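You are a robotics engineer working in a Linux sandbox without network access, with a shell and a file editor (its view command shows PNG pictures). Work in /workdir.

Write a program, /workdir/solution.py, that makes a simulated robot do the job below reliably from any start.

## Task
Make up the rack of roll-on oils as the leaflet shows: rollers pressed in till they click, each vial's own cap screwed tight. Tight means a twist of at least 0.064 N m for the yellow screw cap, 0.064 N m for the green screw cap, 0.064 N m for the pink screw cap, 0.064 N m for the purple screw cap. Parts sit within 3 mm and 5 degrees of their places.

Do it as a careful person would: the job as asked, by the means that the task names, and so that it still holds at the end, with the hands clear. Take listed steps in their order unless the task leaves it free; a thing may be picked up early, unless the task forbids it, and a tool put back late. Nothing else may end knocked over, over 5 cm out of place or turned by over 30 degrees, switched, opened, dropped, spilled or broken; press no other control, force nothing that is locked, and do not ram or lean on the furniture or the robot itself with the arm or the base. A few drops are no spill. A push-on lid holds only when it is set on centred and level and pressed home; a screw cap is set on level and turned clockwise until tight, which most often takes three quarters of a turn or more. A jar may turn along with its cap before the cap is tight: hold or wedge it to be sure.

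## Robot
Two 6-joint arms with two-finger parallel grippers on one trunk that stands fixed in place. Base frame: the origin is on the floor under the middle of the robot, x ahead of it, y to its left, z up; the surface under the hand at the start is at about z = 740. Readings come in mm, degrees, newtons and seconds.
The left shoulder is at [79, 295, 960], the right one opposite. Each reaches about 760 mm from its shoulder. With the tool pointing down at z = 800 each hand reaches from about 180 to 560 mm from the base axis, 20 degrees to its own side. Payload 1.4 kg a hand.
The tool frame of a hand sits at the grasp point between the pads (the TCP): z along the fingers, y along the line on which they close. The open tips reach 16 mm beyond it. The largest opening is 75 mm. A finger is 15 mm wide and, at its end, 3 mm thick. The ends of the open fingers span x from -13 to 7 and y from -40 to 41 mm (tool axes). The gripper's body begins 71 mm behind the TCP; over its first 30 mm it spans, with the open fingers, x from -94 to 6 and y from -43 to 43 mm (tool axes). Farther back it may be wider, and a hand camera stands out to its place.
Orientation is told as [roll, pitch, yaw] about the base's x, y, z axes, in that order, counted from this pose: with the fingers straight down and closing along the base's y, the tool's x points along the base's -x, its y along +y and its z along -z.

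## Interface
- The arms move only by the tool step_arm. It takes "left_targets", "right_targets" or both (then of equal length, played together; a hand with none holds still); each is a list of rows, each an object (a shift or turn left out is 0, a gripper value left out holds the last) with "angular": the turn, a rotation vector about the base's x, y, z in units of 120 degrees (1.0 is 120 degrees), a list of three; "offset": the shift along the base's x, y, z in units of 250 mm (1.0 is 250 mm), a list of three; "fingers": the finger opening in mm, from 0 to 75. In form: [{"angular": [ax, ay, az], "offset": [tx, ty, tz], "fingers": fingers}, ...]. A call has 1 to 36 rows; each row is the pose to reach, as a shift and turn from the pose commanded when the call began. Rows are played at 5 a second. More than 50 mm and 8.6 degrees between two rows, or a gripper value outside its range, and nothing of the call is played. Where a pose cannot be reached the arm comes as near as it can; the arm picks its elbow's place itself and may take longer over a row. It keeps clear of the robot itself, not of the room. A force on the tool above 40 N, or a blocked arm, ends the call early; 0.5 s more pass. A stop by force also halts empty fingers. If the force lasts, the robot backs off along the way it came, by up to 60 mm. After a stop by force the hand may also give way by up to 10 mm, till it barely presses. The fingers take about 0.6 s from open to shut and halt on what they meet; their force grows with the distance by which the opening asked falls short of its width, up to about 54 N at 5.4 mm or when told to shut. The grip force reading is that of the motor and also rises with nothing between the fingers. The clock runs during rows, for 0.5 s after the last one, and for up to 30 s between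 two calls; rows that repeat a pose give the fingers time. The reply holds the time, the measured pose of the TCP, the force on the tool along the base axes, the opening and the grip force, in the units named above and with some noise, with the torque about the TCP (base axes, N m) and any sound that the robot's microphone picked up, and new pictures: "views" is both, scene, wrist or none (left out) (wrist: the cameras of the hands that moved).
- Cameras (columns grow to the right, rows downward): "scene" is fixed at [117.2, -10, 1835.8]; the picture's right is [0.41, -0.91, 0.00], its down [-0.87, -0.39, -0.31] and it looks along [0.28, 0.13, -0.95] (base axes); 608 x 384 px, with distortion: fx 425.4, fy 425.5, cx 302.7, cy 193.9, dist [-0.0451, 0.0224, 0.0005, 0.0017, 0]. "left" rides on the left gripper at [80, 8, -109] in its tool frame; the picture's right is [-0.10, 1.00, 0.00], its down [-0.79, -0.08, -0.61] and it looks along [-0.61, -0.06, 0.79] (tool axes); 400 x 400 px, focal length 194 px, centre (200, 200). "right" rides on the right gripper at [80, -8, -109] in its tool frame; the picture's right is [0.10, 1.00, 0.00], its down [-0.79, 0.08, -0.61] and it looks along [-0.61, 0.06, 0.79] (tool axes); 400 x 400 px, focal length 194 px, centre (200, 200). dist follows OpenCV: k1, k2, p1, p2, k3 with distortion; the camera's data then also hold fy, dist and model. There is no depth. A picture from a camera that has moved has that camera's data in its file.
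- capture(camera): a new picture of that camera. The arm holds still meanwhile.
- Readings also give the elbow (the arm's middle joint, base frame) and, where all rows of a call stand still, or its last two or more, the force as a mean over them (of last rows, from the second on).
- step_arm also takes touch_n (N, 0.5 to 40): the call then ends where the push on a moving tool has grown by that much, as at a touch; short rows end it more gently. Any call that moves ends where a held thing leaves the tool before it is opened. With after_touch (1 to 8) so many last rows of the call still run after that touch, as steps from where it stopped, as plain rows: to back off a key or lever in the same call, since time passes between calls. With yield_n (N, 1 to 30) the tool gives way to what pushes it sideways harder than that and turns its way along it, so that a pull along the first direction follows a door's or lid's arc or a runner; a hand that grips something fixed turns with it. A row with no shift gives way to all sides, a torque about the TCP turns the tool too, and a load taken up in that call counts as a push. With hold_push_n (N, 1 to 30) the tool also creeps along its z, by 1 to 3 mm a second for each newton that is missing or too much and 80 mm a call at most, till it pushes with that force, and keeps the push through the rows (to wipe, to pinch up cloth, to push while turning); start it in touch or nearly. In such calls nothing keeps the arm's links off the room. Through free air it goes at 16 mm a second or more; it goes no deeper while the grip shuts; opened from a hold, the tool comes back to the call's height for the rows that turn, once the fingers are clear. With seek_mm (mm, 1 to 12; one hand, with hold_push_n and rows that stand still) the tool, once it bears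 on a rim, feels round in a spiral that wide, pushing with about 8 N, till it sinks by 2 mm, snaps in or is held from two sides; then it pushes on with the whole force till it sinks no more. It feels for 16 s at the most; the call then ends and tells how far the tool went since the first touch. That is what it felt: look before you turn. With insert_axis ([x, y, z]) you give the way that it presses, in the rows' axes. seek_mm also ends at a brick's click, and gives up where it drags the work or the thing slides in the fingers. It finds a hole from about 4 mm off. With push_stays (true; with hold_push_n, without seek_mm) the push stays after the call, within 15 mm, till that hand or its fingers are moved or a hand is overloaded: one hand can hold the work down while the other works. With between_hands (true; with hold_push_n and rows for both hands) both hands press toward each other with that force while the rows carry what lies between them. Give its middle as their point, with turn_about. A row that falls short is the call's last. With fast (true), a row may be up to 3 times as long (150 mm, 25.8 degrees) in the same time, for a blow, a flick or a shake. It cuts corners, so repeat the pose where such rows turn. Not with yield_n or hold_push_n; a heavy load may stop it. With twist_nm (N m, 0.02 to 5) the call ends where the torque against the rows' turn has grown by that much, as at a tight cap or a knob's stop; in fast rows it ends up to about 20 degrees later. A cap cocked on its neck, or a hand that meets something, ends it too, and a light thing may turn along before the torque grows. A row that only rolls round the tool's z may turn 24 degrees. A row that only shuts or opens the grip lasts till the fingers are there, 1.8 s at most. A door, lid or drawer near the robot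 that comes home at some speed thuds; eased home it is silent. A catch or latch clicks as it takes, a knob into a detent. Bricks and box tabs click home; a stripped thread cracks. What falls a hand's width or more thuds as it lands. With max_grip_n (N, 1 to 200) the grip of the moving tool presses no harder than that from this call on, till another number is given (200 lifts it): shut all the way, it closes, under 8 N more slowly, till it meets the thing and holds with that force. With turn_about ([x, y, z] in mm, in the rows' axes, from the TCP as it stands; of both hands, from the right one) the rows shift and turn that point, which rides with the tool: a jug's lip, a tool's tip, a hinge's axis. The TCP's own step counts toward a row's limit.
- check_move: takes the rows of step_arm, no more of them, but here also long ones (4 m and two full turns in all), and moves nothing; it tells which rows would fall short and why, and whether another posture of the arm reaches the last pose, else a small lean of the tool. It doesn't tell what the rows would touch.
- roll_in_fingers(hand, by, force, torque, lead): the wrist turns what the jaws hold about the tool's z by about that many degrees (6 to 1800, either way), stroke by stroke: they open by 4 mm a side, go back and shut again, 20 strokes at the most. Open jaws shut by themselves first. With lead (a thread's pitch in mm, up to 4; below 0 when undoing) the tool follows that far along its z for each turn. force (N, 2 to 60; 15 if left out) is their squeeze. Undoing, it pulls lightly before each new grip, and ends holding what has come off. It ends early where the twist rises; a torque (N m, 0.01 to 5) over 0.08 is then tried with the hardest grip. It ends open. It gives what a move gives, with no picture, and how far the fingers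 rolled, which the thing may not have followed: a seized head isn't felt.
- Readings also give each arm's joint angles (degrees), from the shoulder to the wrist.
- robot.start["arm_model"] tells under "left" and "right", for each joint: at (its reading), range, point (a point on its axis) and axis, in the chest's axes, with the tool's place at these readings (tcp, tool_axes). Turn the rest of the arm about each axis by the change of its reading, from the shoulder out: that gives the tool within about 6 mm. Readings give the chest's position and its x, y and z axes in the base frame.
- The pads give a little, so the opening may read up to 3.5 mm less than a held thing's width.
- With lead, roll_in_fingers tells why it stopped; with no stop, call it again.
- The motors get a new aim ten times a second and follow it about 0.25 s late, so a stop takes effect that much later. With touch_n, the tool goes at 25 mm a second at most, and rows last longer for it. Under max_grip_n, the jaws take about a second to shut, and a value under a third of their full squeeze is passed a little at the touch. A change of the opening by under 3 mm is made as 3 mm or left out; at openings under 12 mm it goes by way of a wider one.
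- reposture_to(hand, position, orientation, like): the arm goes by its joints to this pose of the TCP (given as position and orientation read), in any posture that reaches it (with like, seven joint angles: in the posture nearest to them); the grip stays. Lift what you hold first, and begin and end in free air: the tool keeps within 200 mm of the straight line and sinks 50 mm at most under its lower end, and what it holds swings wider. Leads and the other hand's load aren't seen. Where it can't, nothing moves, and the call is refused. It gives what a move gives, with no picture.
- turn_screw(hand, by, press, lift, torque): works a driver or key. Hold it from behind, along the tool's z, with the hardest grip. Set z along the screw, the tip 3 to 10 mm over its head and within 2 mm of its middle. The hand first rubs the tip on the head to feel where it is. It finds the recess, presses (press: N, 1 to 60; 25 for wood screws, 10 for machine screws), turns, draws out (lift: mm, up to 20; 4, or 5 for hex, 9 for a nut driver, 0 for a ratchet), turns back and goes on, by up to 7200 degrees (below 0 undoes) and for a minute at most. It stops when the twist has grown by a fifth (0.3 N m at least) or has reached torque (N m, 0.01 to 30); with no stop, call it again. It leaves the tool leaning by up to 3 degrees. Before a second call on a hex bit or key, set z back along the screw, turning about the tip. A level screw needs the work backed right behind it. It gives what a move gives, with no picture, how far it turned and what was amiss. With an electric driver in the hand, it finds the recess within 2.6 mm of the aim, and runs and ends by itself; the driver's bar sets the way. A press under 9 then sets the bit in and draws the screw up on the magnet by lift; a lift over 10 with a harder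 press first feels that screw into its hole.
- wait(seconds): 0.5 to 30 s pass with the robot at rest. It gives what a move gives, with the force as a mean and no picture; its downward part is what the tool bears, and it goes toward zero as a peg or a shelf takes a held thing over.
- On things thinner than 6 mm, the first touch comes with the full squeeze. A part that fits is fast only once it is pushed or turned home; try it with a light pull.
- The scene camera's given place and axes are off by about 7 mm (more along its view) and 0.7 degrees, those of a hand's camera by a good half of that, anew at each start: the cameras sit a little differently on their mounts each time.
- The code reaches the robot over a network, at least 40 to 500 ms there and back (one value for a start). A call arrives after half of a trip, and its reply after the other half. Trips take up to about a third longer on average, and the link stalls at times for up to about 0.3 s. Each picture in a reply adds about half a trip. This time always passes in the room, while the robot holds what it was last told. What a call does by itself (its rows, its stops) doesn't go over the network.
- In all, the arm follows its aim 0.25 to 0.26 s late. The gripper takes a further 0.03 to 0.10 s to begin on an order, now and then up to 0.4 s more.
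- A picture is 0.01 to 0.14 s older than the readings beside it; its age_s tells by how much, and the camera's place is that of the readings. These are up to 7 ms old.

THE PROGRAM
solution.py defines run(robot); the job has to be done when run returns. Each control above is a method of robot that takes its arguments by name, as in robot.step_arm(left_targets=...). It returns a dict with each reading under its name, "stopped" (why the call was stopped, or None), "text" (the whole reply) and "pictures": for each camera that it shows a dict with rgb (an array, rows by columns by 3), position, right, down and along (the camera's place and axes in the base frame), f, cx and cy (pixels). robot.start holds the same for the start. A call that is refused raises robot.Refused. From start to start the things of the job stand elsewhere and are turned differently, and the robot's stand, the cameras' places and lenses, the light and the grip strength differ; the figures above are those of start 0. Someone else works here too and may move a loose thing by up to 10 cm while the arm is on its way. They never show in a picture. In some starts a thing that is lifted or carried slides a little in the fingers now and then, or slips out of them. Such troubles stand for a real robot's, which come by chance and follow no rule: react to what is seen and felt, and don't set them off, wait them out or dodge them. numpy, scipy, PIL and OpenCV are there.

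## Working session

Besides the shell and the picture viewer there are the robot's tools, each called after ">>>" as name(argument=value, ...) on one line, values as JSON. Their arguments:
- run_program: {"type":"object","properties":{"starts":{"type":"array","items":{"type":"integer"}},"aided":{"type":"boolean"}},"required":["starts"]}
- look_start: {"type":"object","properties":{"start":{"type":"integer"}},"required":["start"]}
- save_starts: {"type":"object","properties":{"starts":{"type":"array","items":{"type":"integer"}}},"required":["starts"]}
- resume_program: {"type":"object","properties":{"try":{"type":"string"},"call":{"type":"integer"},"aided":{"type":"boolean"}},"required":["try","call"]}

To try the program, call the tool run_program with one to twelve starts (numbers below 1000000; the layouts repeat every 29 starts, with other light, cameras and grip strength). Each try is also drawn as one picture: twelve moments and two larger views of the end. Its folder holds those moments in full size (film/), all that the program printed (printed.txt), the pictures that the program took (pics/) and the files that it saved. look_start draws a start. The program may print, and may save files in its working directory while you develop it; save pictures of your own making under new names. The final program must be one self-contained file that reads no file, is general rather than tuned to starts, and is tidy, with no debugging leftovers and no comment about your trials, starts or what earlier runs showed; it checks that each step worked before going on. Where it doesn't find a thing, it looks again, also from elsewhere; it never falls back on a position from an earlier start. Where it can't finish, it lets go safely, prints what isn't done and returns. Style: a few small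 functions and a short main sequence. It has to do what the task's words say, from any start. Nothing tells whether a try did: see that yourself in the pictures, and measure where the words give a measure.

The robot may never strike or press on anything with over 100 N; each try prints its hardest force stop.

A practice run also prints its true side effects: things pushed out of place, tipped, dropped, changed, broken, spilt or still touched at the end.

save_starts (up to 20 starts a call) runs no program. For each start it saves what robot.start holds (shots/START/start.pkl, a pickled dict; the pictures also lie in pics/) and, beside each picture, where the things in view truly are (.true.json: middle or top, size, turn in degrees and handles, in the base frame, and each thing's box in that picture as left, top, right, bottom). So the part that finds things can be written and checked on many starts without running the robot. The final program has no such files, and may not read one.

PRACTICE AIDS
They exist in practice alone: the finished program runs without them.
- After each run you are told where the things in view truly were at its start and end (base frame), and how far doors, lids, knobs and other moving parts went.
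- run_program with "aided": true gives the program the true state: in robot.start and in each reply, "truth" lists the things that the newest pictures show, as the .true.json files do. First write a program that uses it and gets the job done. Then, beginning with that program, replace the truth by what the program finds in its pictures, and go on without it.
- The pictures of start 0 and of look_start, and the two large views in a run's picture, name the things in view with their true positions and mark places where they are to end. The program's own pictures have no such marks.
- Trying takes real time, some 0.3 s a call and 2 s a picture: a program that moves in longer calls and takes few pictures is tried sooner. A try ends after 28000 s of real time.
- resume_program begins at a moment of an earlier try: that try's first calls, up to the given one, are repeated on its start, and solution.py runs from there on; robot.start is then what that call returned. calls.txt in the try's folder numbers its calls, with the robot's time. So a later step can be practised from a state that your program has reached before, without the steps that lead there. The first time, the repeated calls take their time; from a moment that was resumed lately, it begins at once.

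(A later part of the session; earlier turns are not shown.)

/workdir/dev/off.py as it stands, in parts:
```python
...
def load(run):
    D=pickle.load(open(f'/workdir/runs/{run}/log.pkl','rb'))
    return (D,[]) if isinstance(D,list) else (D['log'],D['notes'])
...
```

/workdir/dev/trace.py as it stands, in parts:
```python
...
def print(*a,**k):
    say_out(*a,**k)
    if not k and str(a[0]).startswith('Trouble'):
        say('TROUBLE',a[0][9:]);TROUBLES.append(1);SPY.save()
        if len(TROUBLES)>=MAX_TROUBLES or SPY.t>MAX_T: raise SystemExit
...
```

```bash
cd /workdir/dev; cat src/60_*.py src/68_*.py
```

```text
# ---------------------------------------------------------------- room to move

# Foot, top and radius of the cylinders that each kind of part fills; its frame lies in the middle of its foot.
CYLINDERS = {'vial': ((0, 59, 14.5), (59, 74, 9.7)), 'roller': ((0, 8, 6.6), (8, 22, 8.4)), 'cap': ((0, 29, 13),)}
LENGTH = {'vial': 74.0, 'roller': 22.0, 'cap': 29.0, 'plate': 14.0}
LEAFLET_HALF_WIDTH, LEAFLET_LEAN, TRUNK_FRONT, TRUNK_HALF_WIDTH, TABLE_FRONT = 210, 36, 140, 180, 215
PAD_END = TIP_Z + 2.4
SEAT_Z = {'vial': FLOOR_Z, 'roller': 821.0, 'cap': 822.5}


def seat_of(kind, colour):
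    return shift(SLOT_X[colour], 0, SEAT_Z[kind])


@dataclass(eq=False)
class Part:
    """A part with its pose, if that is known; in the rack, its seat is its pose in the base's frame. It is fast once its step is done."""
    kind: str
    colour: str
    pose: np.ndarray = None
    seat: np.ndarray = None
    fast: bool = False

    @property
    def name(self):
        return self.kind if self.kind in ('roller', 'plate') else f'{self.colour} {self.kind}'

    @property
    def middle(self):
        return carry(self.pose, UP * LENGTH[self.kind] / 2)

    def skin(self):
        """Points on its outside, in its own frame."""
        if self.kind == 'plate':
            return box_corners(np.linspace(-113, 113, 20), (-23, 0, 23), (0,))
        return np.concatenate([ring(8) * radius + UP * z for foot, top, radius in CYLINDERS[self.kind]
                               for z in np.linspace(foot, top, int((top - foot) / 15) + 2)])


def hand_skin(opening, side):
    """Points on the outside of the fingers, the gripper's body, the wrist and the camera."""
    corners = finger_corners(opening, (0, 5, 10, 16, 23, 31, 42, 55, 68, 82))
    corners[:, 0, :, 2] = PAD_END
    across = [corners[:, :, 1] + share * (corners[:, :, 2] - corners[:, :, 1]) for share in (0.25, 0.5, 0.75)]
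    body = box_corners(np.linspace(-94, 6, 7), np.linspace(-45, 45, 6), (-68,))
    sides = box_corners((-94, -44, 6), (-45, 0, 45), (-100,))
    wrist = [ring(8) * 36 + (-44, 0, z) for z in (-130, -170, -200)]
    camera = carry(camera_mount(side), box_corners((-17, 0, 17), (-15, 0, 15), (2, -24)))
    rod = box_corners((10, 25, 40, 55), (8 * side,), (-118,))
    return np.concatenate([points.reshape(-1, 3) for points in (corners, *across, body, sides, *wrist, camera, rod)])


def outside(excess):
    """The distance from a box, given how far a point lies beyond it along each axis."""
    return np.sqrt(sum(np.maximum(each, 0) ** 2 for each in excess)) + np.minimum(np.maximum.reduce(excess), 0)


class Room:
    """What stands where."""

    def __init__(self, calibration):
        self.calibration = calibration
        self.parts = [Part(kind, 'white' if kind == 'roller' else colour) for kind in ('cap', 'vial', 'roller') for colour in COLOURS]
        self.leaflet = shift(x=760) @ turn(z=-90)

    def loose(self, kind=None):
        return [part for part in self.parts if part.seat is None and kind in (None, part.kind)]

    def over(self, colour, kind=None):
        """The parts that sit over a colour's dot."""
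        return tuple(part for part in self.parts if part.seat is not None and kind in (None, part.kind)
                     and part.seat[0, 3] == SLOT_X[colour])

    def follow_base(self):
        for part in self.parts:
            if part.seat is not None:
                part.pose = self.calibration.box('base') @ part.seat

    def ground(self, places, radius=0.0):
        """The height of what parts rest on at places: the table, the board or the holes of the block."""
        heights = np.full(len(places), TABLE_Z)
        for name, height, inset in (('board', BOARD_Z, -0.7 * radius), ('block', BLOCK_FLOOR_Z, 8)):
            local = carry(inverse(self.calibration.box(name)), places * (1, 1, 0))
            heights[(np.abs(local[:, :2]) + inset < BOXES[name][:2]).all(1)] = height
        return heights

    def corners(self, name):
        length, width, foot, top = BOXES[name]
        return carry(self.calibration.box(name), box_corners((-length, length), (-width, width), (foot, top)))

    def from_box(self, name, points):
        length, width, _, top = BOXES[name]
        x, y, z = carry(inverse(self.calibration.box(name)), points).T
        top = RACK_TOP if name == 'base' and self.calibration.plate_seated else top
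        return outside([np.abs(x) - length, np.abs(y) - width, z - top])

    def from_ground(self, points):
        return np.minimum.reduce([points[:, 2] - TABLE_Z, self.from_box('board', points), self.from_box('block', points)])

    def from_leaflet(self, points):
        along, behind, z = carry(inverse(self.leaflet), points).T
        lean = np.radians(LEAFLET_LEAN)
        return outside([np.abs(along) - LEAFLET_HALF_WIDTH - 10, (z - TABLE_Z) * np.sin(lean) - behind * np.cos(lean)])

    def from_things(self, points, but=()):
        """The distance of each point from the nearest thing that stands on the board or the table."""
        distance = np.minimum(self.from_leaflet(points), outside([points[:, 0] - TRUNK_FRONT, np.abs(points[:, 1]) - TRUNK_HALF_WIDTH]))
        low = np.flatnonzero(points[:, 2] < 880)
        for name in self.calibration.boxes - {'board', *but}:
            distance[low] = np.minimum(distance[low], self.from_box(name, points[low]))
        for part in self.parts:
            if part.pose is not None and part not in but:
                near = low[(np.abs(points[low] - part.middle) < 70).all(1)]
                x, y, z = carry(inverse(part.pose), points[near]).T
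                for foot, top, radius in CYLINDERS[part.kind]:
                    distance[near] = np.minimum(distance[near], outside([np.hypot(x, y) - radius, foot - z, z - top]))
        return distance

    def gaps(self, poses, skin, but=()):
        """For each pose of a skin, its least distance from the ground and from other things."""
        points = (skin @ poses[:, :3, :3].transpose(0, 2, 1) + poses[:, None, :3, 3]).reshape(-1, 3)
        return (self.from_ground(points).reshape(len(poses), len(skin)).min(1),
                self.from_things(points, but).reshape(len(poses), len(skin)).min(1))


# ---------------------------------------------------------------- planning grips

MOVE_COST, SWEEP_STEP = 4.0, 6
WIDTH = {'vial': 29.0, 'roller': 16.8, 'cap': 25.8, 'plate': 25.5}
SPARE = {'vial': 14.0, 'roller': 12.0, 'cap': 13.0, 'plate': 24.5}

# Where the fingers may hold each kind: the height on its axis, how far that lies from their ends and from their
# front, and the cost of that choice.
HOLDS = {'vial': ((50, 13, 8, 0), (44, 9, 8, 1)), 'roller': ((15.5, 4, 8, 0), (14, 3, 5, 2)),
         'cap': ((19, 11, 8, 0), (16, 7, 7, 1)), 'plate': ((14, 7, 8, 0),)}


@dataclass
class Grip:
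    """A way to hold a part. A loose grip takes it round its middle, however it lies."""
    hold: np.ndarray
    opening: float
    lean: float
    cost: float
    loose: bool = False

    def frame(self, part):
        """What hold places in the tool's frame."""
        return shift(*part.middle) if self.loose else part.pose


def holding(height, depth, inset, lean):
    return shift(FINGER_FRONT - inset, 0, PAD_END - depth) @ inverse(tool_pose((0, 0, height), 0, lean))


def grips(kind):
    """The ways to hold a kind: the plate by its middle bridge, the others across their axis."""
    leans = range(0, 46, 5) if kind == 'plate' else (*range(-50, 61, 5), *range(70, 141, 10), *range(-140, -59, 10))
    across = turn(z=90 if kind == 'plate' else 0)
    return [Grip(holding(height, depth, inset, lean) @ across, WIDTH[kind] + SPARE[kind], lean, cost)
            for lean in leans for height, depth, inset, cost in HOLDS[kind]]


def loose_grips(part):
    """The ways to take a part with the fingers' lowest corner: right below its middle, or higher up if it stands."""
    width, stands, ways = WIDTH[part.kind], part.pose[2, 2] > 0.99, []
    opening = width + SPARE[part.kind] if stands else min(np.hypot(width, LENGTH[part.kind]) + 9, 75)
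    for lean in (*range(0, 40, 5), *np.arange(40, 61, 1.25)):
        for share, cost in ((0.85, 0), (0.65, 1), (0.45, 3), (0.2, 6)):
            depth = share * width / 2 / (np.cos(np.radians(lean)) + np.sin(np.radians(lean)))
            ways.append(Grip(holding(5.5 * stands, depth, np.clip(depth, 4, 8), lean), opening, lean, cost, True))
    return ways


def tool_costs(room, side, tools, opening, but, slack=0):
    """How awkward each pose of the tool is; infinite where it is out of reach or where the hand meets something."""
    leeway = np.minimum(*(room.calibration.leeway(side, shift(z=up) @ tools) for up in (0, HOVER)))
    costs = np.where((leeway > 3 - slack) & (tools[:, 2, 2] < -0.4), 8 * (np.maximum(18 - leeway, 0) / 15) ** 2, np.inf)
    tried = np.isfinite(costs)
    ground, things = room.gaps(tools[tried], hand_skin(opening, side), but)
    joints = backward(side, tools[tried])
    costs[tried] += (np.where((ground > -slack) & (things > 2), np.maximum(3 - ground, 0) ** 2 / 6 + 8 * ramp(things, 12, 2) ** 2, np.inf)
                     + (joints[:, 5] / 100) ** 2 + ((joints[:, 4] - 90) / 60) ** 2 + (tools[tried][:, 2, 1] / 0.25) ** 2)
    return costs


def best_tools(room, side, part, frame, ways, but=()):
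    """For each way to hold a part in a frame: the best pose of the tool round the frame's axis, and its cost."""
    spins = np.array([turn(z=angle) for angle in ((0, 180) if part.kind == 'plate' else np.arange(0, 360, 7.5))])
    tools = frame @ spins @ inverse(np.array([way.hold for way in ways]))[:, None]
    in_block = ('block',) * int(room.ground(frame[None, :3, 3])[0] == BLOCK_FLOOR_Z)
    costs = tool_costs(room, side, tools.reshape(-1, 4, 4), ways[0].opening, (part, part.kind, *in_block, *but), 3 * ways[0].loose)
    costs = costs.reshape(len(ways), len(spins))
    return tools[np.arange(len(ways)), costs.argmin(1)], costs.min(1)


def grip_costs(room, part, frame, ways, but=()):
    """The cost of each way to hold a part in a frame, for each arm."""
    return np.array([best_tools(room, side, part, frame, ways, but)[1] + [way.cost / 2 for way in ways] for side in HAND])


def free_spots(room, part, count):
    """Level places within easy reach of both arms that lie well away from other things and from each other."""
    spots = combinations(range(300, 561, 20), range(-240, 241, 20), (BOARD_Z + 10,))
    level = np.ptp([room.ground(spots + LENGTH[part.kind] * 0.8 * way) for way in ring(8)], axis=0) == 0
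    merit = np.minimum(room.from_things(spots, (part,)), 90) - 0.15 * np.linalg.norm(spots - (330, 0, 760), axis=1) - 999 * ~level
    chosen = []
    for _ in range(count):
        chosen.append(spots[np.argmax(merit)])
        merit[np.linalg.norm(spots - chosen[-1], axis=1) < 90] = -999
    return np.array(chosen) * (1, 1, 0)


def routes(room, part, goal, but, ways):
    """Places to take a part to, and the whole cost of reaching a goal by way of each place, arm and first grip.

    The last move starts upright. Where that needs it, the part is stood up on a free spot, or first laid down there."""
    last = np.array([((way.lean - 10) / 11) ** 2 + 2 * way.cost if 0 <= way.lean <= 45 else np.inf for way in ways])
    places, tables = [goal], [grip_costs(room, part, goal, ways, but) + last]
    start = grip_costs(room, part, part.pose, ways)
    for tier in range(1 if part.kind == 'plate' else 3):
        if tier:
            spots = free_spots(room, part, 4 // tier)
            spots = np.concatenate([spots + UP * heading for heading in range(0, 360 if tier == 2 else 1, 45)])
            places += list(resting(room, part.kind, RESTS[part.kind][tier - 1], spots))
            tables += [grip_costs(room, part, pose, ways) for pose in places[len(tables):]]
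        links = (np.array([start, *tables[1:]])[:, None] + np.array(tables)) + MOVE_COST
        links[[pose[2, 2] < 0.99 for pose in (part.pose, *places[1:])], 0] = np.inf
        onward = np.r_[0, np.full(len(places) - 1, np.inf)]
        for _ in range(3):
            onward[1:] = (links[1:].min((2, 3)) + onward).min(1)
        total = links[0] + onward[:, None, None]
        if total.min() < MOVE_COST * (tier + 2.2):
            break
    return places, total


def hauls(room, part, ways):
    """Free spots to bring a part to as it lies, and the cost of each spot, arm and loose grip."""
    spots = free_spots(room, part, 3)
    above = part.middle[2] - room.ground(part.middle[None], WIDTH[part.kind] / 2)[0]
    places = [shift(x, y, z + above) for (x, y, _), z in zip(spots, room.ground(spots))]
    return places, grip_costs(room, part, shift(*part.middle), ways) + np.array([grip_costs(room, part, place, ways) for place in places])


def next_move(room, part, goal, but, failures):
    """The arm, the grip and the place of the first move on the way to a goal. Each failure makes the choice bolder."""
    ways = grips(part.kind)
    places, total = routes(room, part, goal, but, ways)
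    if not np.isfinite(total.min()) and part.kind != 'plate':
        ways = loose_grips(part)
        places, total = hauls(room, part, ways)
    if not np.isfinite(total.min()):
        raise Trouble(f'there is no way to grip the {part.name}')
    whim = np.random.default_rng(failures).random(total.shape) * min(max(failures - 1, 0), 4)
    place, side, way = np.unravel_index(np.argmin(total + whim), total.shape)
    return list(HAND)[side], ways[way], places[place]


def next_view(room, part, side, taken):
    """The arm and the pose of its tool for a close look at a part, from a side that the pictures taken lack."""
    rays = unit(combinations((-0.45, 0, 0.45), (-0.2, -0.55), (1,)))
    spots = (rays[:, None] * np.array([120, 145, 175, 215, 260])[:, None]).reshape(-1, 3)
    best = (-np.inf, None, None)
    for hand in HAND:
        axes = np.array([tool_pose((0, 0, 0), heading, lean) for heading, lean, in combinations(range(-150, 151, 25), (-25, -5, 15, 35))])
        tools = np.repeat(axes, len(spots), 0)
        tools[:, :3, 3] = part.middle - (carry(camera_mount(hand), spots) @ axes[:, :3, :3].transpose(0, 2, 1)).reshape(-1, 3)
        tools = tools[room.calibration.leeway(hand, tools) > 8]
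        sights = (tools @ camera_mount(hand))[:, :3, 3] - part.middle
        way = unit(sights)
        lines = part.middle + sights[:, None] * np.linspace(0.2, 0.9, 8)[:, None]
        open_view = room.from_things(lines.reshape(-1, 3), (part,)).reshape(-1, 8).min(1) > 8
        roomy = np.minimum(*room.gaps(tools, hand_skin(75, hand))) > 25
        nearest = np.max([way @ unit(picture.camera[:3, 3] - part.middle) for picture in taken] + [np.full(len(way), 0.6)], 0)
        merit = (np.minimum(np.abs(way @ part.pose[:3, 2]), 0.6) - 4 * np.maximum(nearest, 0.7) - np.linalg.norm(sights, axis=1) / 120
                 + 0.25 * (hand == side) - np.abs(backward(hand, tools)[:, 5]) / 400)
        merit[~(open_view & roomy & (way[:, 2] > 0.5))] = -np.inf
        if len(merit) and merit.max() > best[0]:
            best = merit.max(), hand, tools[np.argmax(merit)]
    if best[1] is None:
        raise Trouble(f'there is no way to look at the {part.name}')
    return best[1:]


def best_sweep(room, part, force, but):
    """The arm and the poses of its tool on a long clockwise turn round a part in the rack, fit to bear down with a force."""
    height, depth, inset, _ = HOLDS[part.kind][0]
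    spins, best = np.array([turn(z=angle) for angle in np.arange(270, -270, -SWEEP_STEP)]), (-np.inf, None, None)
    for side in HAND:
        for lean in range(0, 36, 5):
            hold = holding(height, depth, inset, lean)
            tools = shift(*part.pose[:3, 3]) @ spins @ inverse(hold)
            good = np.isfinite(tool_costs(room, side, tools, WIDTH[part.kind] + SPARE[part.kind], (part, *but)))
            good[good] = room.calibration.leeway(side, tools[good]) > 7
            lack = np.zeros(len(tools))
            for k in np.flatnonzero(good):
                aim = bearing_down(room.calibration, side, tools[k], force, hold[:3, 3])
                good[k] = np.minimum(aim - JOINT_LOW, JOINT_HIGH - aim).min() > 3
                lack[k] = max(force - yielding(side, tools[k], hold[:3, 3])[1], 0)
            sixth = np.nan_to_num(backward(side, tools)[:, 5])
            for run in np.split(np.arange(len(good)), np.flatnonzero(np.diff(good) | (np.abs(np.diff(sixth)) > 30)) + 1):
                spare = max(len(run) - 190 // SWEEP_STEP, 0) // 2
                run = run[spare:len(run) - spare]
                merit = len(run) * SWEEP_STEP - 3 * lean - 8 * lack[run].mean()
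                if good[run[0]] and len(run) > 4 and merit > best[0]:
                    best = merit, side, tools[run]
    if best[1] is None:
        raise Trouble(f'there is no way to grip the {part.name} in the rack')
    return best[1:]
```

```bash
cd /workdir/dev; cat src/70_*.py
```

```text
# ---------------------------------------------------------------- hands at work

SURVEY = {LEFT: ((340, 440, -30, -15), (500, 440, -90, -15), (500, 260, -120, -15), (500, 150, -25, 25),
                 (500, 80, 90, -15), (500, 200, 90, -15), (500, 380, 120, -15)),
          RIGHT: ((420, -380, -90, -15), (420, -140, -90, -15), (340, -20, 0, 0), (500, -280, 0, 25),
                  (500, -320, 90, -15), (540, -260, 120, -15), (500, -140, 120, -15))}
SURVEY_CHANGES = ((0, 0, 0, 0), (-50, 50, 15, 25), (-50, -50, 15, -25))
SQUEEZE = {'vial': 25, 'roller': 30, 'cap': 20, 'plate': 30}
PECKS = [np.zeros(3), *2.5 * ring(6)[[0, 3, 1, 4, 2, 5]], *4.5 * ring(4)]


@dataclass
class Load:
    """A part in an arm's fingers: its pose in the tool's frame, the tool's pose when it was taken, and the seat that it is in."""
    arm: Arm
    part: Part
    grip: Grip
    hold: np.ndarray
    origin: np.ndarray
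    first_sight: np.ndarray = None
    seat: np.ndarray = None


def in_place(box, pictures):
    """Whether pictures have shown a box's sides and ends where they are thought to be."""
    sides, ends = sum(picture.support[box] for picture in pictures)
    return sides >= 15 and ends >= 5


class Bench:
    """Both arms and what they know of the room."""

    def __init__(self, robot):
        self.calibration = Calibration()
        self.room = Room(self.calibration)
        self.arms = {side: Arm(robot, side, self.calibration) for side in HAND}
        self.refused, self.load, self.busy, self.failures, self.unsure = robot.Refused, None, None, 0, True

    # ------------------------------------------------------------ going and looking

    def park(self, arm):
        if np.linalg.norm(forward(arm.side, arm.aim)[0][:3, 3] - PARKED[arm.side][:3, 3]) > 70:
            self.travel(arm, PARKED[arm.side], 75)

    def go(self, arm, pose, fingers=None):
        self.park(self.arms[-arm.side])
        self.busy = arm.side
        self.travel(arm, pose, fingers)

    def travel(self, arm, pose, fingers):
        """Takes the tool to a pose through free air, over the things on the way."""
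        start, end = arm.aim, self.calibration.readings(arm.side, pose)
        skin, but = hand_skin(max(arm.opening, fingers or 0), arm.side), ()
        if self.load and self.load.arm is arm:
            skin, but = np.concatenate([skin, carry(self.load.hold, self.load.part.skin())]), (self.load.part,)
        best = None
        for lift in (0, 3, 6, 9, 13, 18):
            raised = np.array([0, -lift, 0, 0, 0, 0])
            path = joint_path(arm.side, [start, start + raised, end + raised, end] if lift else [start, end])
            tools = np.array([self.calibration.tool(arm.side, q) for q in [start, *joint_path(arm.side, [start, *path], 10)]])
            gaps = np.minimum(*self.room.gaps(tools, skin, but))
            steps = np.arange(len(gaps))
            shortfall = (np.minimum(22, np.minimum(gaps[0] - 3 + steps, gaps[-1] - 3 + steps[::-1])) - gaps).max()
            if best is None or shortfall < best[0]:
                best = shortfall, path
            if shortfall <= 0:
                break
        arm.play(arm.paced(best[1]) + best[1][-1:], fingers)

    def viewpoint(self, arm, tool):
        """A pose farther off than hovering over a tool's pose, where the open hand has room."""
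        views = np.array([shift(z=HOVER + up) @ tool @ shift(z=-back) for up, back in ((70, 0), (45, 35), (25, 45), (25, 0), (0, 0))])
        gaps = np.minimum(*self.room.gaps(views, hand_skin(75, arm.side)))
        leeway = self.calibration.leeway(arm.side, views)
        return views[np.argmax(np.minimum(gaps, 15) + np.minimum(leeway, 10) - 99 * (leeway < 3))]

    def look(self, arm, box=None):
        """Takes a picture and learns from it; a box that is named is measured anew."""
        for name in self.calibration.boxes - {'board'}:
            self.calibration.loosen(name, (3, 3, 1) if name == box else (0.5, 0.5, 0.2))
        picture = arm.picture()
        picture.support = self.calibration.learn(picture, [*self.calibration.boxes] + ['tool'] * (arm.opening > 70), (9, 4, 2))
        self.room.follow_base()
        return picture

    def close_in(self, arm, at_base, heights, fingers=None):
        """Comes down over a pose that goes with the base, measuring the base on the way. Gives the last picture."""
        pictures = []
        for height in heights:
            self.go(arm, shift(z=height) @ at_base(), fingers)
            pictures.append(self.look(arm, 'base'))
            if not in_place('base', pictures):
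                self.go(arm, self.viewpoint(arm, shift(z=height - HOVER) @ at_base()))
                pictures.append(self.look(arm, 'base'))
            if not in_place('base', pictures):
                raise Trouble('the base is no longer where it was')
        return pictures[-1]

    def tour(self, change):
        """Pictures of the whole table from both hands' cameras."""
        pictures = []
        for side, arm in self.arms.items():
            for x, y, heading, lean in SURVEY[side]:
                pose = tool_pose(np.add((x, y, 930), change[:3]), heading + change[3], lean)
                if self.calibration.leeway(side, pose) > 1:
                    self.go(arm, pose, 75)
                    pictures.append(arm.picture())
            self.calibration.learn(pictures[-1], ['tool'], (14, 8, 4, 2))
        return pictures

    def find_boxes(self, pictures):
        if 'board' not in self.calibration.boxes:
            self.calibration.find_board(pictures)
        for picture in pictures:
            self.calibration.place(picture, 8)
        for name in ('base', 'block') if self.calibration.plate_seated else ('base', 'block', 'plate'):
            self.calibration.set_box(name, search_box(self.calibration, name, pictures)[0])
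        for picture in pictures:
            self.calibration.learn(picture, [*self.calibration.boxes, 'tool'], (8, 4, 2))
        self.room.leaflet = search_leaflet(pictures)

    def review_rack(self, pictures):
        """Sees for each dot whether the part that is next in turn sits there."""
        for colour in COLOURS:
            for kind in SEAT_Z:
                part = next(part for part in (*self.room.over(colour, kind), *self.room.loose(kind)) if part.colour in (colour, 'white'))
                if not part.fast:
                    seat = seat_of(kind, colour)
                    part.seat = seat if shows(part, self.calibration.box('base') @ seat, pictures) > IN_SEAT else None
                    break
        self.room.follow_base()

    def survey(self):
        """Finds all that is not in the rack yet. What is missing is looked for again from elsewhere."""
        room, pictures = self.room, []
        for count in range(len(SURVEY_CHANGES)):
            fresh = self.tour(SURVEY_CHANGES[(count + self.failures // 2) % len(SURVEY_CHANGES)])
            self.find_boxes(fresh)
            if self.calibration.plate_seated:
                self.review_rack(fresh)
            pictures = fresh + pictures[:len(fresh)]
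            for part in room.loose():
                part.pose = None
            for part in room.loose():
                part.pose = search_part(room, part, pictures)
            if all(part.pose is not None for part in room.loose()):
                break
        vials = room.loose('vial')
        shares = [dict(zip(COLOURS, np.zeros(4) if vial.pose is None else band_colours(vial, apart(room, vial, pictures))))
                  for vial in vials]
        order = max(permutations(vial.colour for vial in vials), key=lambda order: sum(map(dict.get, shares, order)))
        for vial, colour in zip(vials, order):
            vial.colour = colour

    def locate(self, part, pictures):
        """Measures a part's pose in close pictures."""
        if part.kind == 'plate':
            if not in_place('plate', pictures[-1:]):
                raise Trouble('the plate is no longer where it was')
            part.pose = self.calibration.box('plate') @ shift(z=BOARD_Z)
            return
        pictures = apart(self.room, part, pictures)
        pose = settle(part, fit_at_rest(self.room, part, part.middle, pictures), pictures[-2:])
        if likeness(self.room, part, pose, pictures[-1:]) < FAIR[part.kind]:
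            raise Trouble(f'the {part.name} is no longer where it was')
        part.pose = pose
        if part.kind == 'vial':
            shares = band_colours(part, pictures)
            if shares.max() > 0.05 + shares[COLOURS.index(part.colour)]:
                raise Trouble(f'the {part.name} has another colour')

    def examine(self, part):
        """Looks at a part from three sides to see how it lies. Gives the pictures."""
        pictures, side = [], self.busy
        for _ in range(3):
            side, tool = next_view(self.room, part, side, pictures)
            self.go(self.arms[side], tool, 75)
            pictures.append(self.look(self.arms[side]))
        self.locate(part, pictures)
        return pictures

    # ------------------------------------------------------------ taking and putting

    def tool_for(self, arm, part, frame, grip, but=()):
        tools, costs = best_tools(self.room, arm.side, part, frame, [grip], but)
        return tools[0] if np.isfinite(costs[0]) else None

    def approach(self, part, seat, but):
        """Plans a part's next move and hovers over it, planning anew if it lies otherwise than thought."""
        pictures = []
        for _ in range(5):
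            if part.pose[2, 2] < 0.99 and len(pictures) < 3:
                pictures = self.examine(part)
            goal = self.calibration.box('base') @ seat
            side, grip, place = next_move(self.room, part, goal, but, self.failures)
            arm, planned = self.arms[side], part.pose
            tool = self.tool_for(arm, part, grip.frame(part), grip)
            for far in (True, False):
                self.go(arm, self.viewpoint(arm, tool) if far else shift(z=HOVER) @ tool, 75 if far else grip.opening)
                pictures = [*pictures[:3], *pictures[3:][-2:], self.look(arm, part.kind)]
                self.locate(part, pictures)
                before, tool = tool, self.tool_for(arm, part, grip.frame(part), grip)
                if tool is None or part.pose[:3, 2] @ planned[:3, 2] < 0.9 or np.linalg.norm((tool - before)[:3, 3]) > 25:
                    break
            else:
                return arm, grip, tool, None if place is goal else place
        raise Trouble(f'it stays unclear how the {part.name} lies')

    def pick(self, arm, part, grip, tool):
        arm.slide(shift(z=HOVER - 5) @ tool)
        if arm.ease(tool) > 3.5:
            raise Trouble(f'the fingers met something on their way to the {part.name}')
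        arm.grip(0, SQUEEZE[part.kind], 6)
        low, high = (WIDTH[part.kind] - 6, grip.opening - 6) if grip.loose else (WIDTH[part.kind] - 3.5, WIDTH[part.kind] + 1.5)
        if not low < arm.opening < high:
            raise Trouble(f'the fingers did not close on the {part.name}')
        off = inverse(arm.tool) @ tool
        kept = shift(off[0, 3], 0, off[2, 3]) @ turn(y=turn_between(np.eye(4), off)[1])
        hold = kept @ (inverse(tool) @ part.pose if grip.loose else grip.hold)
        self.load = Load(arm, part, replace(grip, hold=kept @ grip.hold), hold, arm.tool)
        self.calibration.boxes.discard(part.kind)
        arm.rise(12)
        self.load.first_sight = in_fingers(part, hold, arm.picture())

    def check_load(self, picture):
        """Makes sure that the load sits in the fingers as it did."""
        load = self.load
        slide, tilt = np.abs(in_fingers(load.part, load.hold, picture) - load.first_sight)
        if load.arm.opening < WIDTH[load.part.kind] - 6 or slide > 99 or tilt > 99:
            raise Trouble(f'the {load.part.name} has slid in the fingers')

    def release(self):
        arm, part = self.load.arm, self.load.part
        part.pose, part.seat, self.load = arm.tool @ self.load.hold, self.load.seat, None
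        arm.grip(arm.opening + min(SPARE[part.kind], 13))
        arm.rise()

    def confirm(self, arm, part):
        """Looks whether a part that was left in the rack is there."""
        pictures = [self.look(arm, 'base')]
        if shows(part, part.pose, pictures) < IN_SEAT:
            raise Trouble(f'the {part.name} is not in its place')

    def put_down(self, tool):
        arm = self.load.arm
        self.go(arm, shift(z=HOVER) @ tool)
        arm.ease(shift(z=-1) @ tool)
        self.release()

    def fetch(self, part, seat, but):
        """Takes a part up in a grip that suits its seat, after standing it up or bringing it nearer if need be."""
        for _ in range(7):
            arm, grip, tool, place = self.approach(part, seat, but)
            self.pick(arm, part, grip, tool)
            if place is None:
                return arm
            self.put_down(best_tools(self.room, arm.side, part, place, [self.load.grip])[0][0])
        raise Trouble(f'the {part.name} does not stand up')

    def hover(self, seat, but, entry):
        """Brings the load over its seat, measuring where the base is. Gives the tool's pose at the seat."""
        arm, part = self.load.arm, self.load.part

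        def at_seat():
            return best_tools(self.room, arm.side, part, self.calibration.box('base') @ seat, [self.load.grip], but)[0][0]

        self.check_load(self.close_in(arm, at_seat, (entry + 35, entry + 6)))
        return at_seat()

    def lower_in(self, seat, but, entry, depth, limit):
        """Lowers the load from above the rim, here and there round about, till it sinks in. Gives the tool's pose at the seat."""
        arm, tool = self.load.arm, self.hover(seat, but, entry)
        for peck in PECKS:
            arm.ease(shift(*peck + UP * entry) @ tool, 4)
            if arm.ease(shift(*peck + UP * depth) @ tool, 2) < limit:
                self.load.seat = seat
                return shift(*peck) @ tool
            arm.slide(shift(*peck + UP * entry) @ tool, 4)
        raise Trouble(f'the {self.load.part.name} does not go in')

    def take_hold(self, part, force, but):
        """Sets the open fingers round a part in the rack. Gives the arm and the poses of a clockwise turn."""
        side, sweep = best_sweep(self.room, part, force, but)
        arm, planned = self.arms[side], part.pose
        self.close_in(arm, lambda: shift(*(part.pose - planned)[:3, 3]) @ sweep[0], (HOVER, 22), WIDTH[part.kind] + SPARE[part.kind])
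        sweep = shift(*(part.pose - planned)[:3, 3]) @ sweep
        if arm.ease(sweep[0], 4) > 4:
            raise Trouble(f'the fingers met something on their way to the {part.name}')
        return arm, sweep

    def let_go(self):
        """After trouble: eases off, leaves a load in its seat or puts it back where it was taken, and lifts the hands clear."""
        for arm in self.arms.values():
            with suppress(Trouble):
                arm.play(list(np.linspace(arm.aim, arm.q, 5)))
            mine = self.load is not None and self.load.arm is arm
            if mine and (self.load.seat is not None or arm.opening < 8):
                self.load.part.seat, self.load, mine = self.load.seat, None, False
            with suppress(Trouble):
                if not mine:
                    arm.grip(max(arm.opening, 20) + 12)
                if arm.tool[2, 3] < 900:
                    arm.rise()
            arm.reposture(forward(arm.side, arm.q)[0])
        if self.load:
            self.put_down(self.load.origin)

    def retire(self):
        """Brings both hands clear and empty."""
        for _ in range(3):
            with suppress(Trouble, self.refused):
                if self.unsure:
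                    self.let_go()
                self.unsure = True
                for arm in self.arms.values():
                    self.park(arm)
                return
```

```bash
cd /workdir/dev; cat src/80_*.py; cat trace.py; cat exp11.py
```

```text
# ---------------------------------------------------------------- the steps of the leaflet

THREAD_TURN, THREAD_PITCH, TIGHT_LAG = 540, 3.0, 0.75
TRIES = 7


def choose(room, kind, colour):
    """The loose part for a colour's place; of the rollers, the one nearest to the robot."""
    found = [part for part in room.loose(kind) if part.pose is not None and part.colour in (colour, 'white')]
    if not found:
        raise Trouble(f'no {kind} for the {colour} place is in sight')
    return min(found, key=lambda part: part.middle[0])


def corner_first(plate, corner):
    """The plate's poses on its way in: one corner dips into the base and finds its walls, then the rest follows."""
    x, y = corner
    tilt = about((x * BOXES['plate'][0], y * BOXES['plate'][1], 0), turn(x=-8 * y) @ turn(y=1.3 * x))
    return np.array([plate @ shift(over * x, over * y, z) @ (tilt if tilted else np.eye(4)) for over, z, tilted in
                     ((-4.5, 14, True), (-4.5, 2, True), (4, 2, True), (4, -1, False), (1.5, -3, False))])


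def seat_plate(bench):
    calibration, seat = bench.calibration, shift(z=LEDGE_Z)
    arm = bench.fetch(Part('plate', 'plate', calibration.box('plate') @ shift(z=BOARD_Z)), seat, ('base',))
    hold, corners = bench.load.hold, [(1, 1), (-1, 1), (1, -1), (-1, -1)]
    for count in range(4):
        tool = bench.hover(seat, ('base',), 22)
        ways = [corner_first(tool @ hold, corner) @ inverse(hold) for corner in corners]
        costs = np.array([tool_costs(bench.room, arm.side, way, arm.opening, ('base',)).max() for way in ways])
        way = ways[np.argsort(costs)[count % max(np.isfinite(costs).sum(), 1)]]
        arm.ease(way[0])
        arm.play(shaken(arm.through(way[1:], 1.5, 1.5)))
        if arm.tool[2, 3] - tool[2, 3] < 2.5:
            calibration.plate_seated = True
            return bench.release()
        arm.slide(shift(z=25) @ arm.tool, 4)
    raise Trouble('the plate does not drop into the base')


def rack_vial(bench, colour):
    if not bench.room.over(colour):
        vial, seat = choose(bench.room, 'vial', colour), seat_of('vial', colour)
        arm = bench.fetch(vial, seat, ('base',))
        if arm.ease(shift(z=-1) @ bench.lower_in(seat, ('base',), 35, 18, 6), 3) > 6:
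            bench.load.seat = None
            raise Trouble(f'the {vial.name} does not reach the floor of the base')
        bench.release()
        bench.confirm(arm, vial)
    bench.room.over(colour)[0].fast = True


def press_home(arm, roller, tool):
    """Presses on the roller in the fingers, ever harder, till it clicks."""
    point, arm.heard = carry(inverse(tool), roller.pose[:3, 3]), ''
    for force in (8, 15, 21, 26):
        clicked = roller.fast
        try:
            arm.press(shift(z=-1) @ tool, force, point)
        finally:
            roller.fast = 'snap' in arm.heard or 'click' in arm.heard
        if clicked:
            break
    arm.press(tool, 1, point, 6)


def fit_roller(bench, colour):
    seat, vial = seat_of('roller', colour), bench.room.over(colour, 'vial')
    if not bench.room.over(colour, 'roller'):
        roller = choose(bench.room, 'roller', colour)
        arm = bench.fetch(roller, seat, vial)
        tool = bench.lower_in(seat, vial, 12, 0, 6.3)
        roller.pose = tool @ bench.load.hold
        press_home(arm, roller, tool)
        if not roller.fast and arm.tool[2, 3] - tool[2, 3] > 5:
            bench.load.seat = None
            raise Trouble(f'the roller does not go into the {colour} vial')
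        bench.release()
        bench.confirm(arm, roller)
    roller, = bench.room.over(colour, 'roller')
    if not roller.fast:
        arm, sweep = bench.take_hold(roller, 26, vial)
        arm.ease(shift(z=3.5) @ sweep[0], 2)
        arm.grip(0, 35, 6)
        press_home(arm, roller, shift(z=1) @ sweep[0])
        arm.grip(WIDTH['roller'] + SPARE['roller'])
        arm.rise()
    if not roller.fast:
        raise Trouble(f'the roller does not click into the {colour} vial')


def stroke(arm, cap, sweep, force):
    """Grips the cap, bears down so that the vial stays put, and turns. Tells by how much the tool trailed its aim."""
    point, lags = carry(inverse(sweep[0]), cap.pose[:3, 3]), []
    arm.grip(0, 50, 6)
    if abs(arm.opening - WIDTH['cap'] + 1) > 3.5:
        raise Trouble(f'the fingers did not close on the {cap.name}')
    arm.press(sweep[0], force, point, 6)
    tools = [shift(z=-THREAD_PITCH * k * SWEEP_STEP / 360) @ tool for k, tool in enumerate(sweep)]
    for part in np.array_split(tools[1:], 3):
        arm.play(shaken([bearing_down(arm.calibration, arm.side, tool, force, point) for tool in part], 0.3, 2))
        lags.append(turn_between(part[-1], arm.tool)[2])
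    arm.press(tools[-1], 0, point, 6)
    arm.grip(WIDTH['cap'] + SPARE['cap'])
    return np.array(lags)


def screw_cap(bench, colour):
    seat, below = seat_of('cap', colour), bench.room.over(colour)
    if not bench.room.over(colour, 'cap'):
        cap = choose(bench.room, 'cap', colour)
        arm = bench.fetch(cap, seat, below)
        bench.lower_in(seat, below, 25, -1.5, 4.7)
        bench.release()
        bench.confirm(arm, cap)
    cap, = bench.room.over(colour, 'cap')
    arm, sweep = bench.take_hold(cap, 28, below)
    angle = SWEEP_STEP * (len(sweep) - 1)
    for turned in range(0, 2 * THREAD_TURN + 200, angle):
        sunk = shift(z=-THREAD_PITCH * min(turned, THREAD_TURN) / 360) @ sweep
        if turned:
            arm.play(arm.through(sunk[::-1], 20, 7))
            arm.ease(sunk[0])
        lags = stroke(arm, cap, sunk, 28 if turned + angle > THREAD_TURN else 17)
        if turned + angle >= THREAD_TURN + 120 and lags.mean() > TIGHT_LAG:
            break
    else:
        raise Trouble(f'the {cap.name} does not get tight')
    arm.rise()
    bench.confirm(arm, cap)
    cap.fast = True


def persist(bench, step, *details):
    """Does a step; after trouble it lets go, looks the table over and tries again. Tells whether it is done."""
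    for bench.failures in range(TRIES):
        try:
            if bench.unsure:
                bench.let_go()
                bench.survey()
            bench.unsure = False
            step(bench, *details)
            return True
        except (Trouble, bench.refused) as trouble:
            print(f'Trouble: {trouble}.')
            bench.unsure = True
    return False


def run(robot):
    bench = Bench(robot)
    colours = COLOURS if persist(bench, seat_plate) else ()
    undone = [] if colours else ['the plate is not in the base, and the rack is empty']
    for step, lack in ((rack_vial, 'is not in the rack'), (fit_roller, 'has no roller clicked in'), (screw_cap, 'is not capped tight')):
        done = [colour for colour in colours if persist(bench, step, colour)]
        undone += [f'the {colour} vial {lack}' for colour in colours if colour not in done]
        colours = done
    bench.retire()
    print('Not done: ' + '; '.join(undone) + '.' if undone else 'The rack is made up.')
def wrap(owner,name):
    def deco(after):
        old=owner[name] if isinstance(owner,dict) else getattr(owner,name)
        def new(*a,**k): return after(old,*a,**k)
        new.__name__=name
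        owner.__setitem__(name,new) if isinstance(owner,dict) else setattr(owner,name,new)
    return deco
G=globals();KEY={'roller':'roller insert','plate':'plate','vial':'vial','cap':'cap'}
def tilt_of(pose): return round(np.degrees(np.arccos(np.clip(pose[2,2],-1,1))))
def true_near(b,kind,at):
    T=truth_of(SPY.truth,KEY.get(kind,kind))
    if not T or getattr(b,'W',None) is None: return None,None
    t=min(T,key=lambda t:np.linalg.norm(carry(b.W,t['centre'])-at));return t,carry(b.W,t['centre'])
def versus(b,part):
    t,c=true_near(b,part.kind,part.middle)
    return f"{part.name} {part.middle.round()} T{tilt_of(part.pose)}"+('' if t is None else f" | true T{t['tilt']} err {part.middle-c}"+('' if t['name'].startswith(part.colour) or part.kind in('roller','plate') else ' '+t['name']))
@wrap(Arm,'picture')
def _(f,arm):
    p=f(arm);p.call=SPY.n;p.truth=SPY.truth;SPY.note('pic',side=arm.side,q=arm.q,opening=arm.opening,cast=p.cast,tool=p.tool,camera=p.camera);return p
@wrap(Bench,'look')
def _(f,b,arm,box=None):
    p=f(b,arm,box);L=b.load
    SPY.notes[-1].update(tool=p.tool,camera=p.camera,boxes={k:b.calibration.box(k) for k in b.calibration.boxes},parts=[(q.kind,q.colour,q.pose,q.seat) for q in b.room.parts],load=L and (L.part.kind,L.part.colour,L.hold),W=getattr(b,'W',None),leaflet=b.room.leaflet,support=p.support)
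    if box=='base':
        t,c=true_near(b,'bamboo',np.zeros(3));say('  look base',p.support['base'],'' if t is None else f"err {b.calibration.box('base')[:2,3]-c[:2]}")
    b.lastpic=[p]
    return p
@wrap(Bench,'confirm')
def _(f,b,arm,q):
    try: f(b,arm,q)
    finally:
        P=b.lastpic;zs=np.arange(-8,6,.5);z=zs[np.argmax(agreement(q,np.array([shift(z=z)@q.pose for z in zs]),P,1)[0])]
        say('  seated',versus(b,q),f'q {shows(q,q.pose,P):.2f} z {z}',(100*band_colours(q,P)).round() if q.kind=='vial' else '')
@wrap(Bench,'tour')
def _(f,b,ch):
    P=f(b,ch);b.seen={t['name']+str(t['centre']):t for p in P for t in p.truth};return P
@wrap(Bench,'survey')
def _(f,b):
    f(b);SPY.truth=list(b.seen.values());T=truth_of(SPY.truth,'board')
    if T and getattr(b,'W',None) is None:
        B=b.calibration.box('board');W=B@inverse(shift(*T[0]['centre'][:2])@turn(z=T[0]['yaw']+(180 if B[1,0]>0 else 0)));b.W=W
        pairs=[(q.middle[:2],true_near(b,q.kind,q.middle)[0]['centre'][:2]) for q in b.room.parts if q.pose is not None and np.linalg.norm(true_near(b,q.kind,q.middle)[1]-q.middle)<6]
        A,Bq=np.array(pairs,float).transpose(1,0,2);a,c=A-A.mean(0),Bq-Bq.mean(0);ang=np.degrees(np.arctan2((c[:,0]*a[:,1]-c[:,1]*a[:,0]).sum(),(a*c).sum()));b.W=shift(*A.mean(0))@turn(z=ang)@shift(*-Bq.mean(0))
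    say('SURVEY',{k:b.calibration.state[b.calibration.index[k]].round().tolist() for k in b.calibration.boxes})
    if b.calibration.plate_seated: say('  rack',[' '.join(q.kind+'!'*q.fast for q in b.room.over(c)) for c in COLOURS])
    for q in b.room.loose():
        t,c=(None,None) if q.pose is None else true_near(b,q.kind,q.middle)
        if q.pose is None: say('  missing',q.name)
        elif t is not None and (np.linalg.norm(c-q.middle)>3 or abs(t['tilt']-tilt_of(q.pose))>8 or q.kind!='roller' and not t['name'].startswith(q.colour)): say('  odd',versus(b,q))
@wrap(G,'next_move')
def _(f,room,part,goal,but,n):
    side,g,pl=f(room,part,goal,but,n);say('plan',part.name,HAND[side],'lean',g.lean,'cost',g.cost,'loose'*g.loose,'-> goal' if pl is goal else f'-> {pl[:3,3].round()} T{tilt_of(pl)}');return side,g,pl
@wrap(G,'likeness')
def _(f,*a):
    R=f(*a);G['LASTFIT']=f'q {R:.2f}';return R
@wrap(Bench,'locate')
def _(f,b,part,P):
    try: f(b,part,P)
    finally: say('  locate',versus(b,part),P[-1].support['plate'] if part.kind=='plate' else LASTFIT)
@wrap(Arm,'ease')
def _(f,arm,pose,*a,**k):
    r=f(arm,pose,*a,**k);say('    ease',pose[:3,3],'off',arm.tool[:3,3]-pose[:3,3],turn_between(pose,arm.tool));return r
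def held(b):
    L=b.load;q=replace(L.part,pose=L.arm.tool@L.hold);t,c=true_near(b,q.kind,q.middle)
    return '' if t is None else f"true-est in tool {(c-q.middle)@L.arm.tool[:3,:3]} T{t['tilt']}/{tilt_of(q.pose)}"
@wrap(Bench,'pick')
def _(f,b,arm,part,*a):
    try: f(b,arm,part,*a)
    finally: say('  pick opening',arm.opening,*([held(b),'sight',b.load.first_sight] if b.load else []))
    SPY.notes[-1].update(load=(part.kind,part.colour,b.load.hold),W=getattr(b,'W',None))
@wrap(Bench,'check_load')
def _(f,b,p):
    say('  load',b.load.arm.opening,held(b),'sight',in_fingers(b.load.part,b.load.hold,p));f(b,p)
@wrap(Bench,'hover')
def _(f,b,seat,*a):
    tool=f(b,seat,*a);L=b.load;now=L.arm.tool@L.hold;mid=carry(now,UP*LENGTH[L.part.kind]/2);t,c=true_near(b,L.part.kind,mid);goal=(tool@L.hold)[:3,3]
    if t is not None:
        if L.part.kind in('roller','cap'): u,d=true_near(b,'vial',goal)
        else:
            u,d=true_near(b,'bamboo',goal)
            if u is not None: d=d+goal-b.calibration.box('base')[:3,3]
        if u is not None: say('  AIM ERROR',L.part.kind,((c-mid)-(d-goal))[:2],'z',round((c-mid)[2],1),'target',(d-goal)[:2])
    return tool
@wrap(Bench,'release')
def _(f,b):
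    say('  release',b.load.part.name,(b.load.arm.tool@b.load.hold)[:3,3]);f(b)
@wrap(Arm,'press')
def _(f,arm,pose,force,*a):
    f(arm,pose,force,*a)
    if force>1: say('    press',force,'off',arm.tool[:3,3]-pose[:3,3],'F',np.array(arm.reply[arm.name+'_ft_force']))
@wrap(G,'stroke')
def _(f,arm,cap,sweep,force):
    n=len(SPY.log);G['ZS']=[];r=f(arm,cap,sweep,force);E=[e['o'] for e in SPY.log[n:]]
    say('  stroke',arm.name,'lean',tilt_of(sweep[0]@FINGERS_DOWN),6*len(sweep)-6,force,'lag',r.round(2).tolist(),'T',[o[arm.name+'_wrist_torque'][2] for o in E[2:-2]],'F',[o[arm.name+'_ft_force'][2] for o in E[2:-2]],'o',E[1][arm.name+'_grip_width'],'z',np.array(ZS[1:-2])-sweep[0][2,3]);return r
ZS=[]
@wrap(Arm,'play')
def _(f,arm,*a,**k):
    f(arm,*a,**k);ZS.append(arm.tool[2,3])
@wrap(G,'persist')
def _(f,b,step,*d):
    if getattr(b,'done',None) is None: b.done=[]
    if (step.__name__,d) in b.done: return True
    b.lastpic=None;say('STEP',step.__name__,*d);checkpoint(step.__name__+''.join(d),b)
    r=f(b,step,*d);SPY.save();b.done.append((step.__name__,d))
    if len(b.done)>=STOP_AFTER: raise SystemExit
    return r
TROUBLES=[];say_out=print
def print(*a,**k):
    say_out(*a,**k)
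    if not k and str(a[0]).startswith('Trouble'):
        say('TROUBLE',a[0][9:]);TROUBLES.append(1);SPY.save()
        if len(TROUBLES)>=MAX_TROUBLES or SPY.t>MAX_T: raise SystemExit
RESUME=None;STOP_AFTER=99;MAX_TROUBLES=5;MAX_T=2000
@wrap(G,'run')
def _(f,robot):
    G['SPY']=Spy(robot)
    if RESUME: b=restore(RESUME);G['Bench']=lambda r:b
    try: f(SPY)
    except SystemExit: pass
    except Exception: traceback.print_exc()
    finally: SPY.save();print('calls',SPY.n,'t',round(SPY.t),'cpu',round(time.process_time()),'MB',resource.getrusage(0).ru_maxrss//1024)
def run(robot):
    import pickle
    cal=Calibration();arms={s:Arm(robot,s,cal) for s in HAND};rng=np.random.default_rng(1);out=[]
    for side,arm in arms.items():
        arm.reposture(tool_pose((330,120*side,900),-30*side));start=forward(side,arm.aim)[0];n=0
        while n<330:
            pose=tool_pose((rng.uniform(220,430),rng.uniform(-230,260)*side,rng.uniform(765,900)),rng.uniform(-150,150),rng.uniform(-45,58));q=backward(side,pose)
            if not(np.minimum(q-JOINT_LOW,JOINT_HIGH-q).min()>4) or q[2]<35: continue
            row={'offset':list((pose[:3,3]-start[:3,3])/250),'angular':list(turn_between(start,pose)/120)};n+=1
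            try: r=robot.check_move(**{arm.name+'_targets':[row]});out.append((side,pose,r['text']))
            except robot.Refused as e: out.append((side,pose,'REFUSED '+str(e)))
        arm.reposture(PARKED[side])
    pickle.dump(out,open('checks.pkl','wb'))
```

```bash
cd /workdir/dev; cat > t62.py <<'E'
import pickle,re,collections,numpy as np
D=pickle.load(open('../runs/025_start5/checks.pkl','rb'))
C=collections.Counter(re.sub(r'-?\d+(\.\d+)?','#',t) for s,p,t in D)
for k,v in C.most_common(12): print(v,k[:500])
E
python3 t62.py
```

```text
617 every row is in reach
19 left hand would fall short: row # (row #: the arm would meet the robot's body; short by # mm and # degrees; no clear posture reaches the last pose from here; it does with the tool turned by [#, #, #] degrees about the base axes)
19 right hand would fall short: row # (row #: the arm would meet the robot's body; short by # mm and # degrees; no clear posture reaches the last pose from here; it does with the tool turned by [#, #, #] degrees about the base axes)
3 left hand would fall short: row # (row #: the arm would meet the robot's body; short by # mm and # degrees; no clear posture reaches the last pose from here)
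2 right hand would fall short: row # (row #: the arm would meet the robot's body; short by # mm and # degrees; no clear posture reaches the last pose from here)
```

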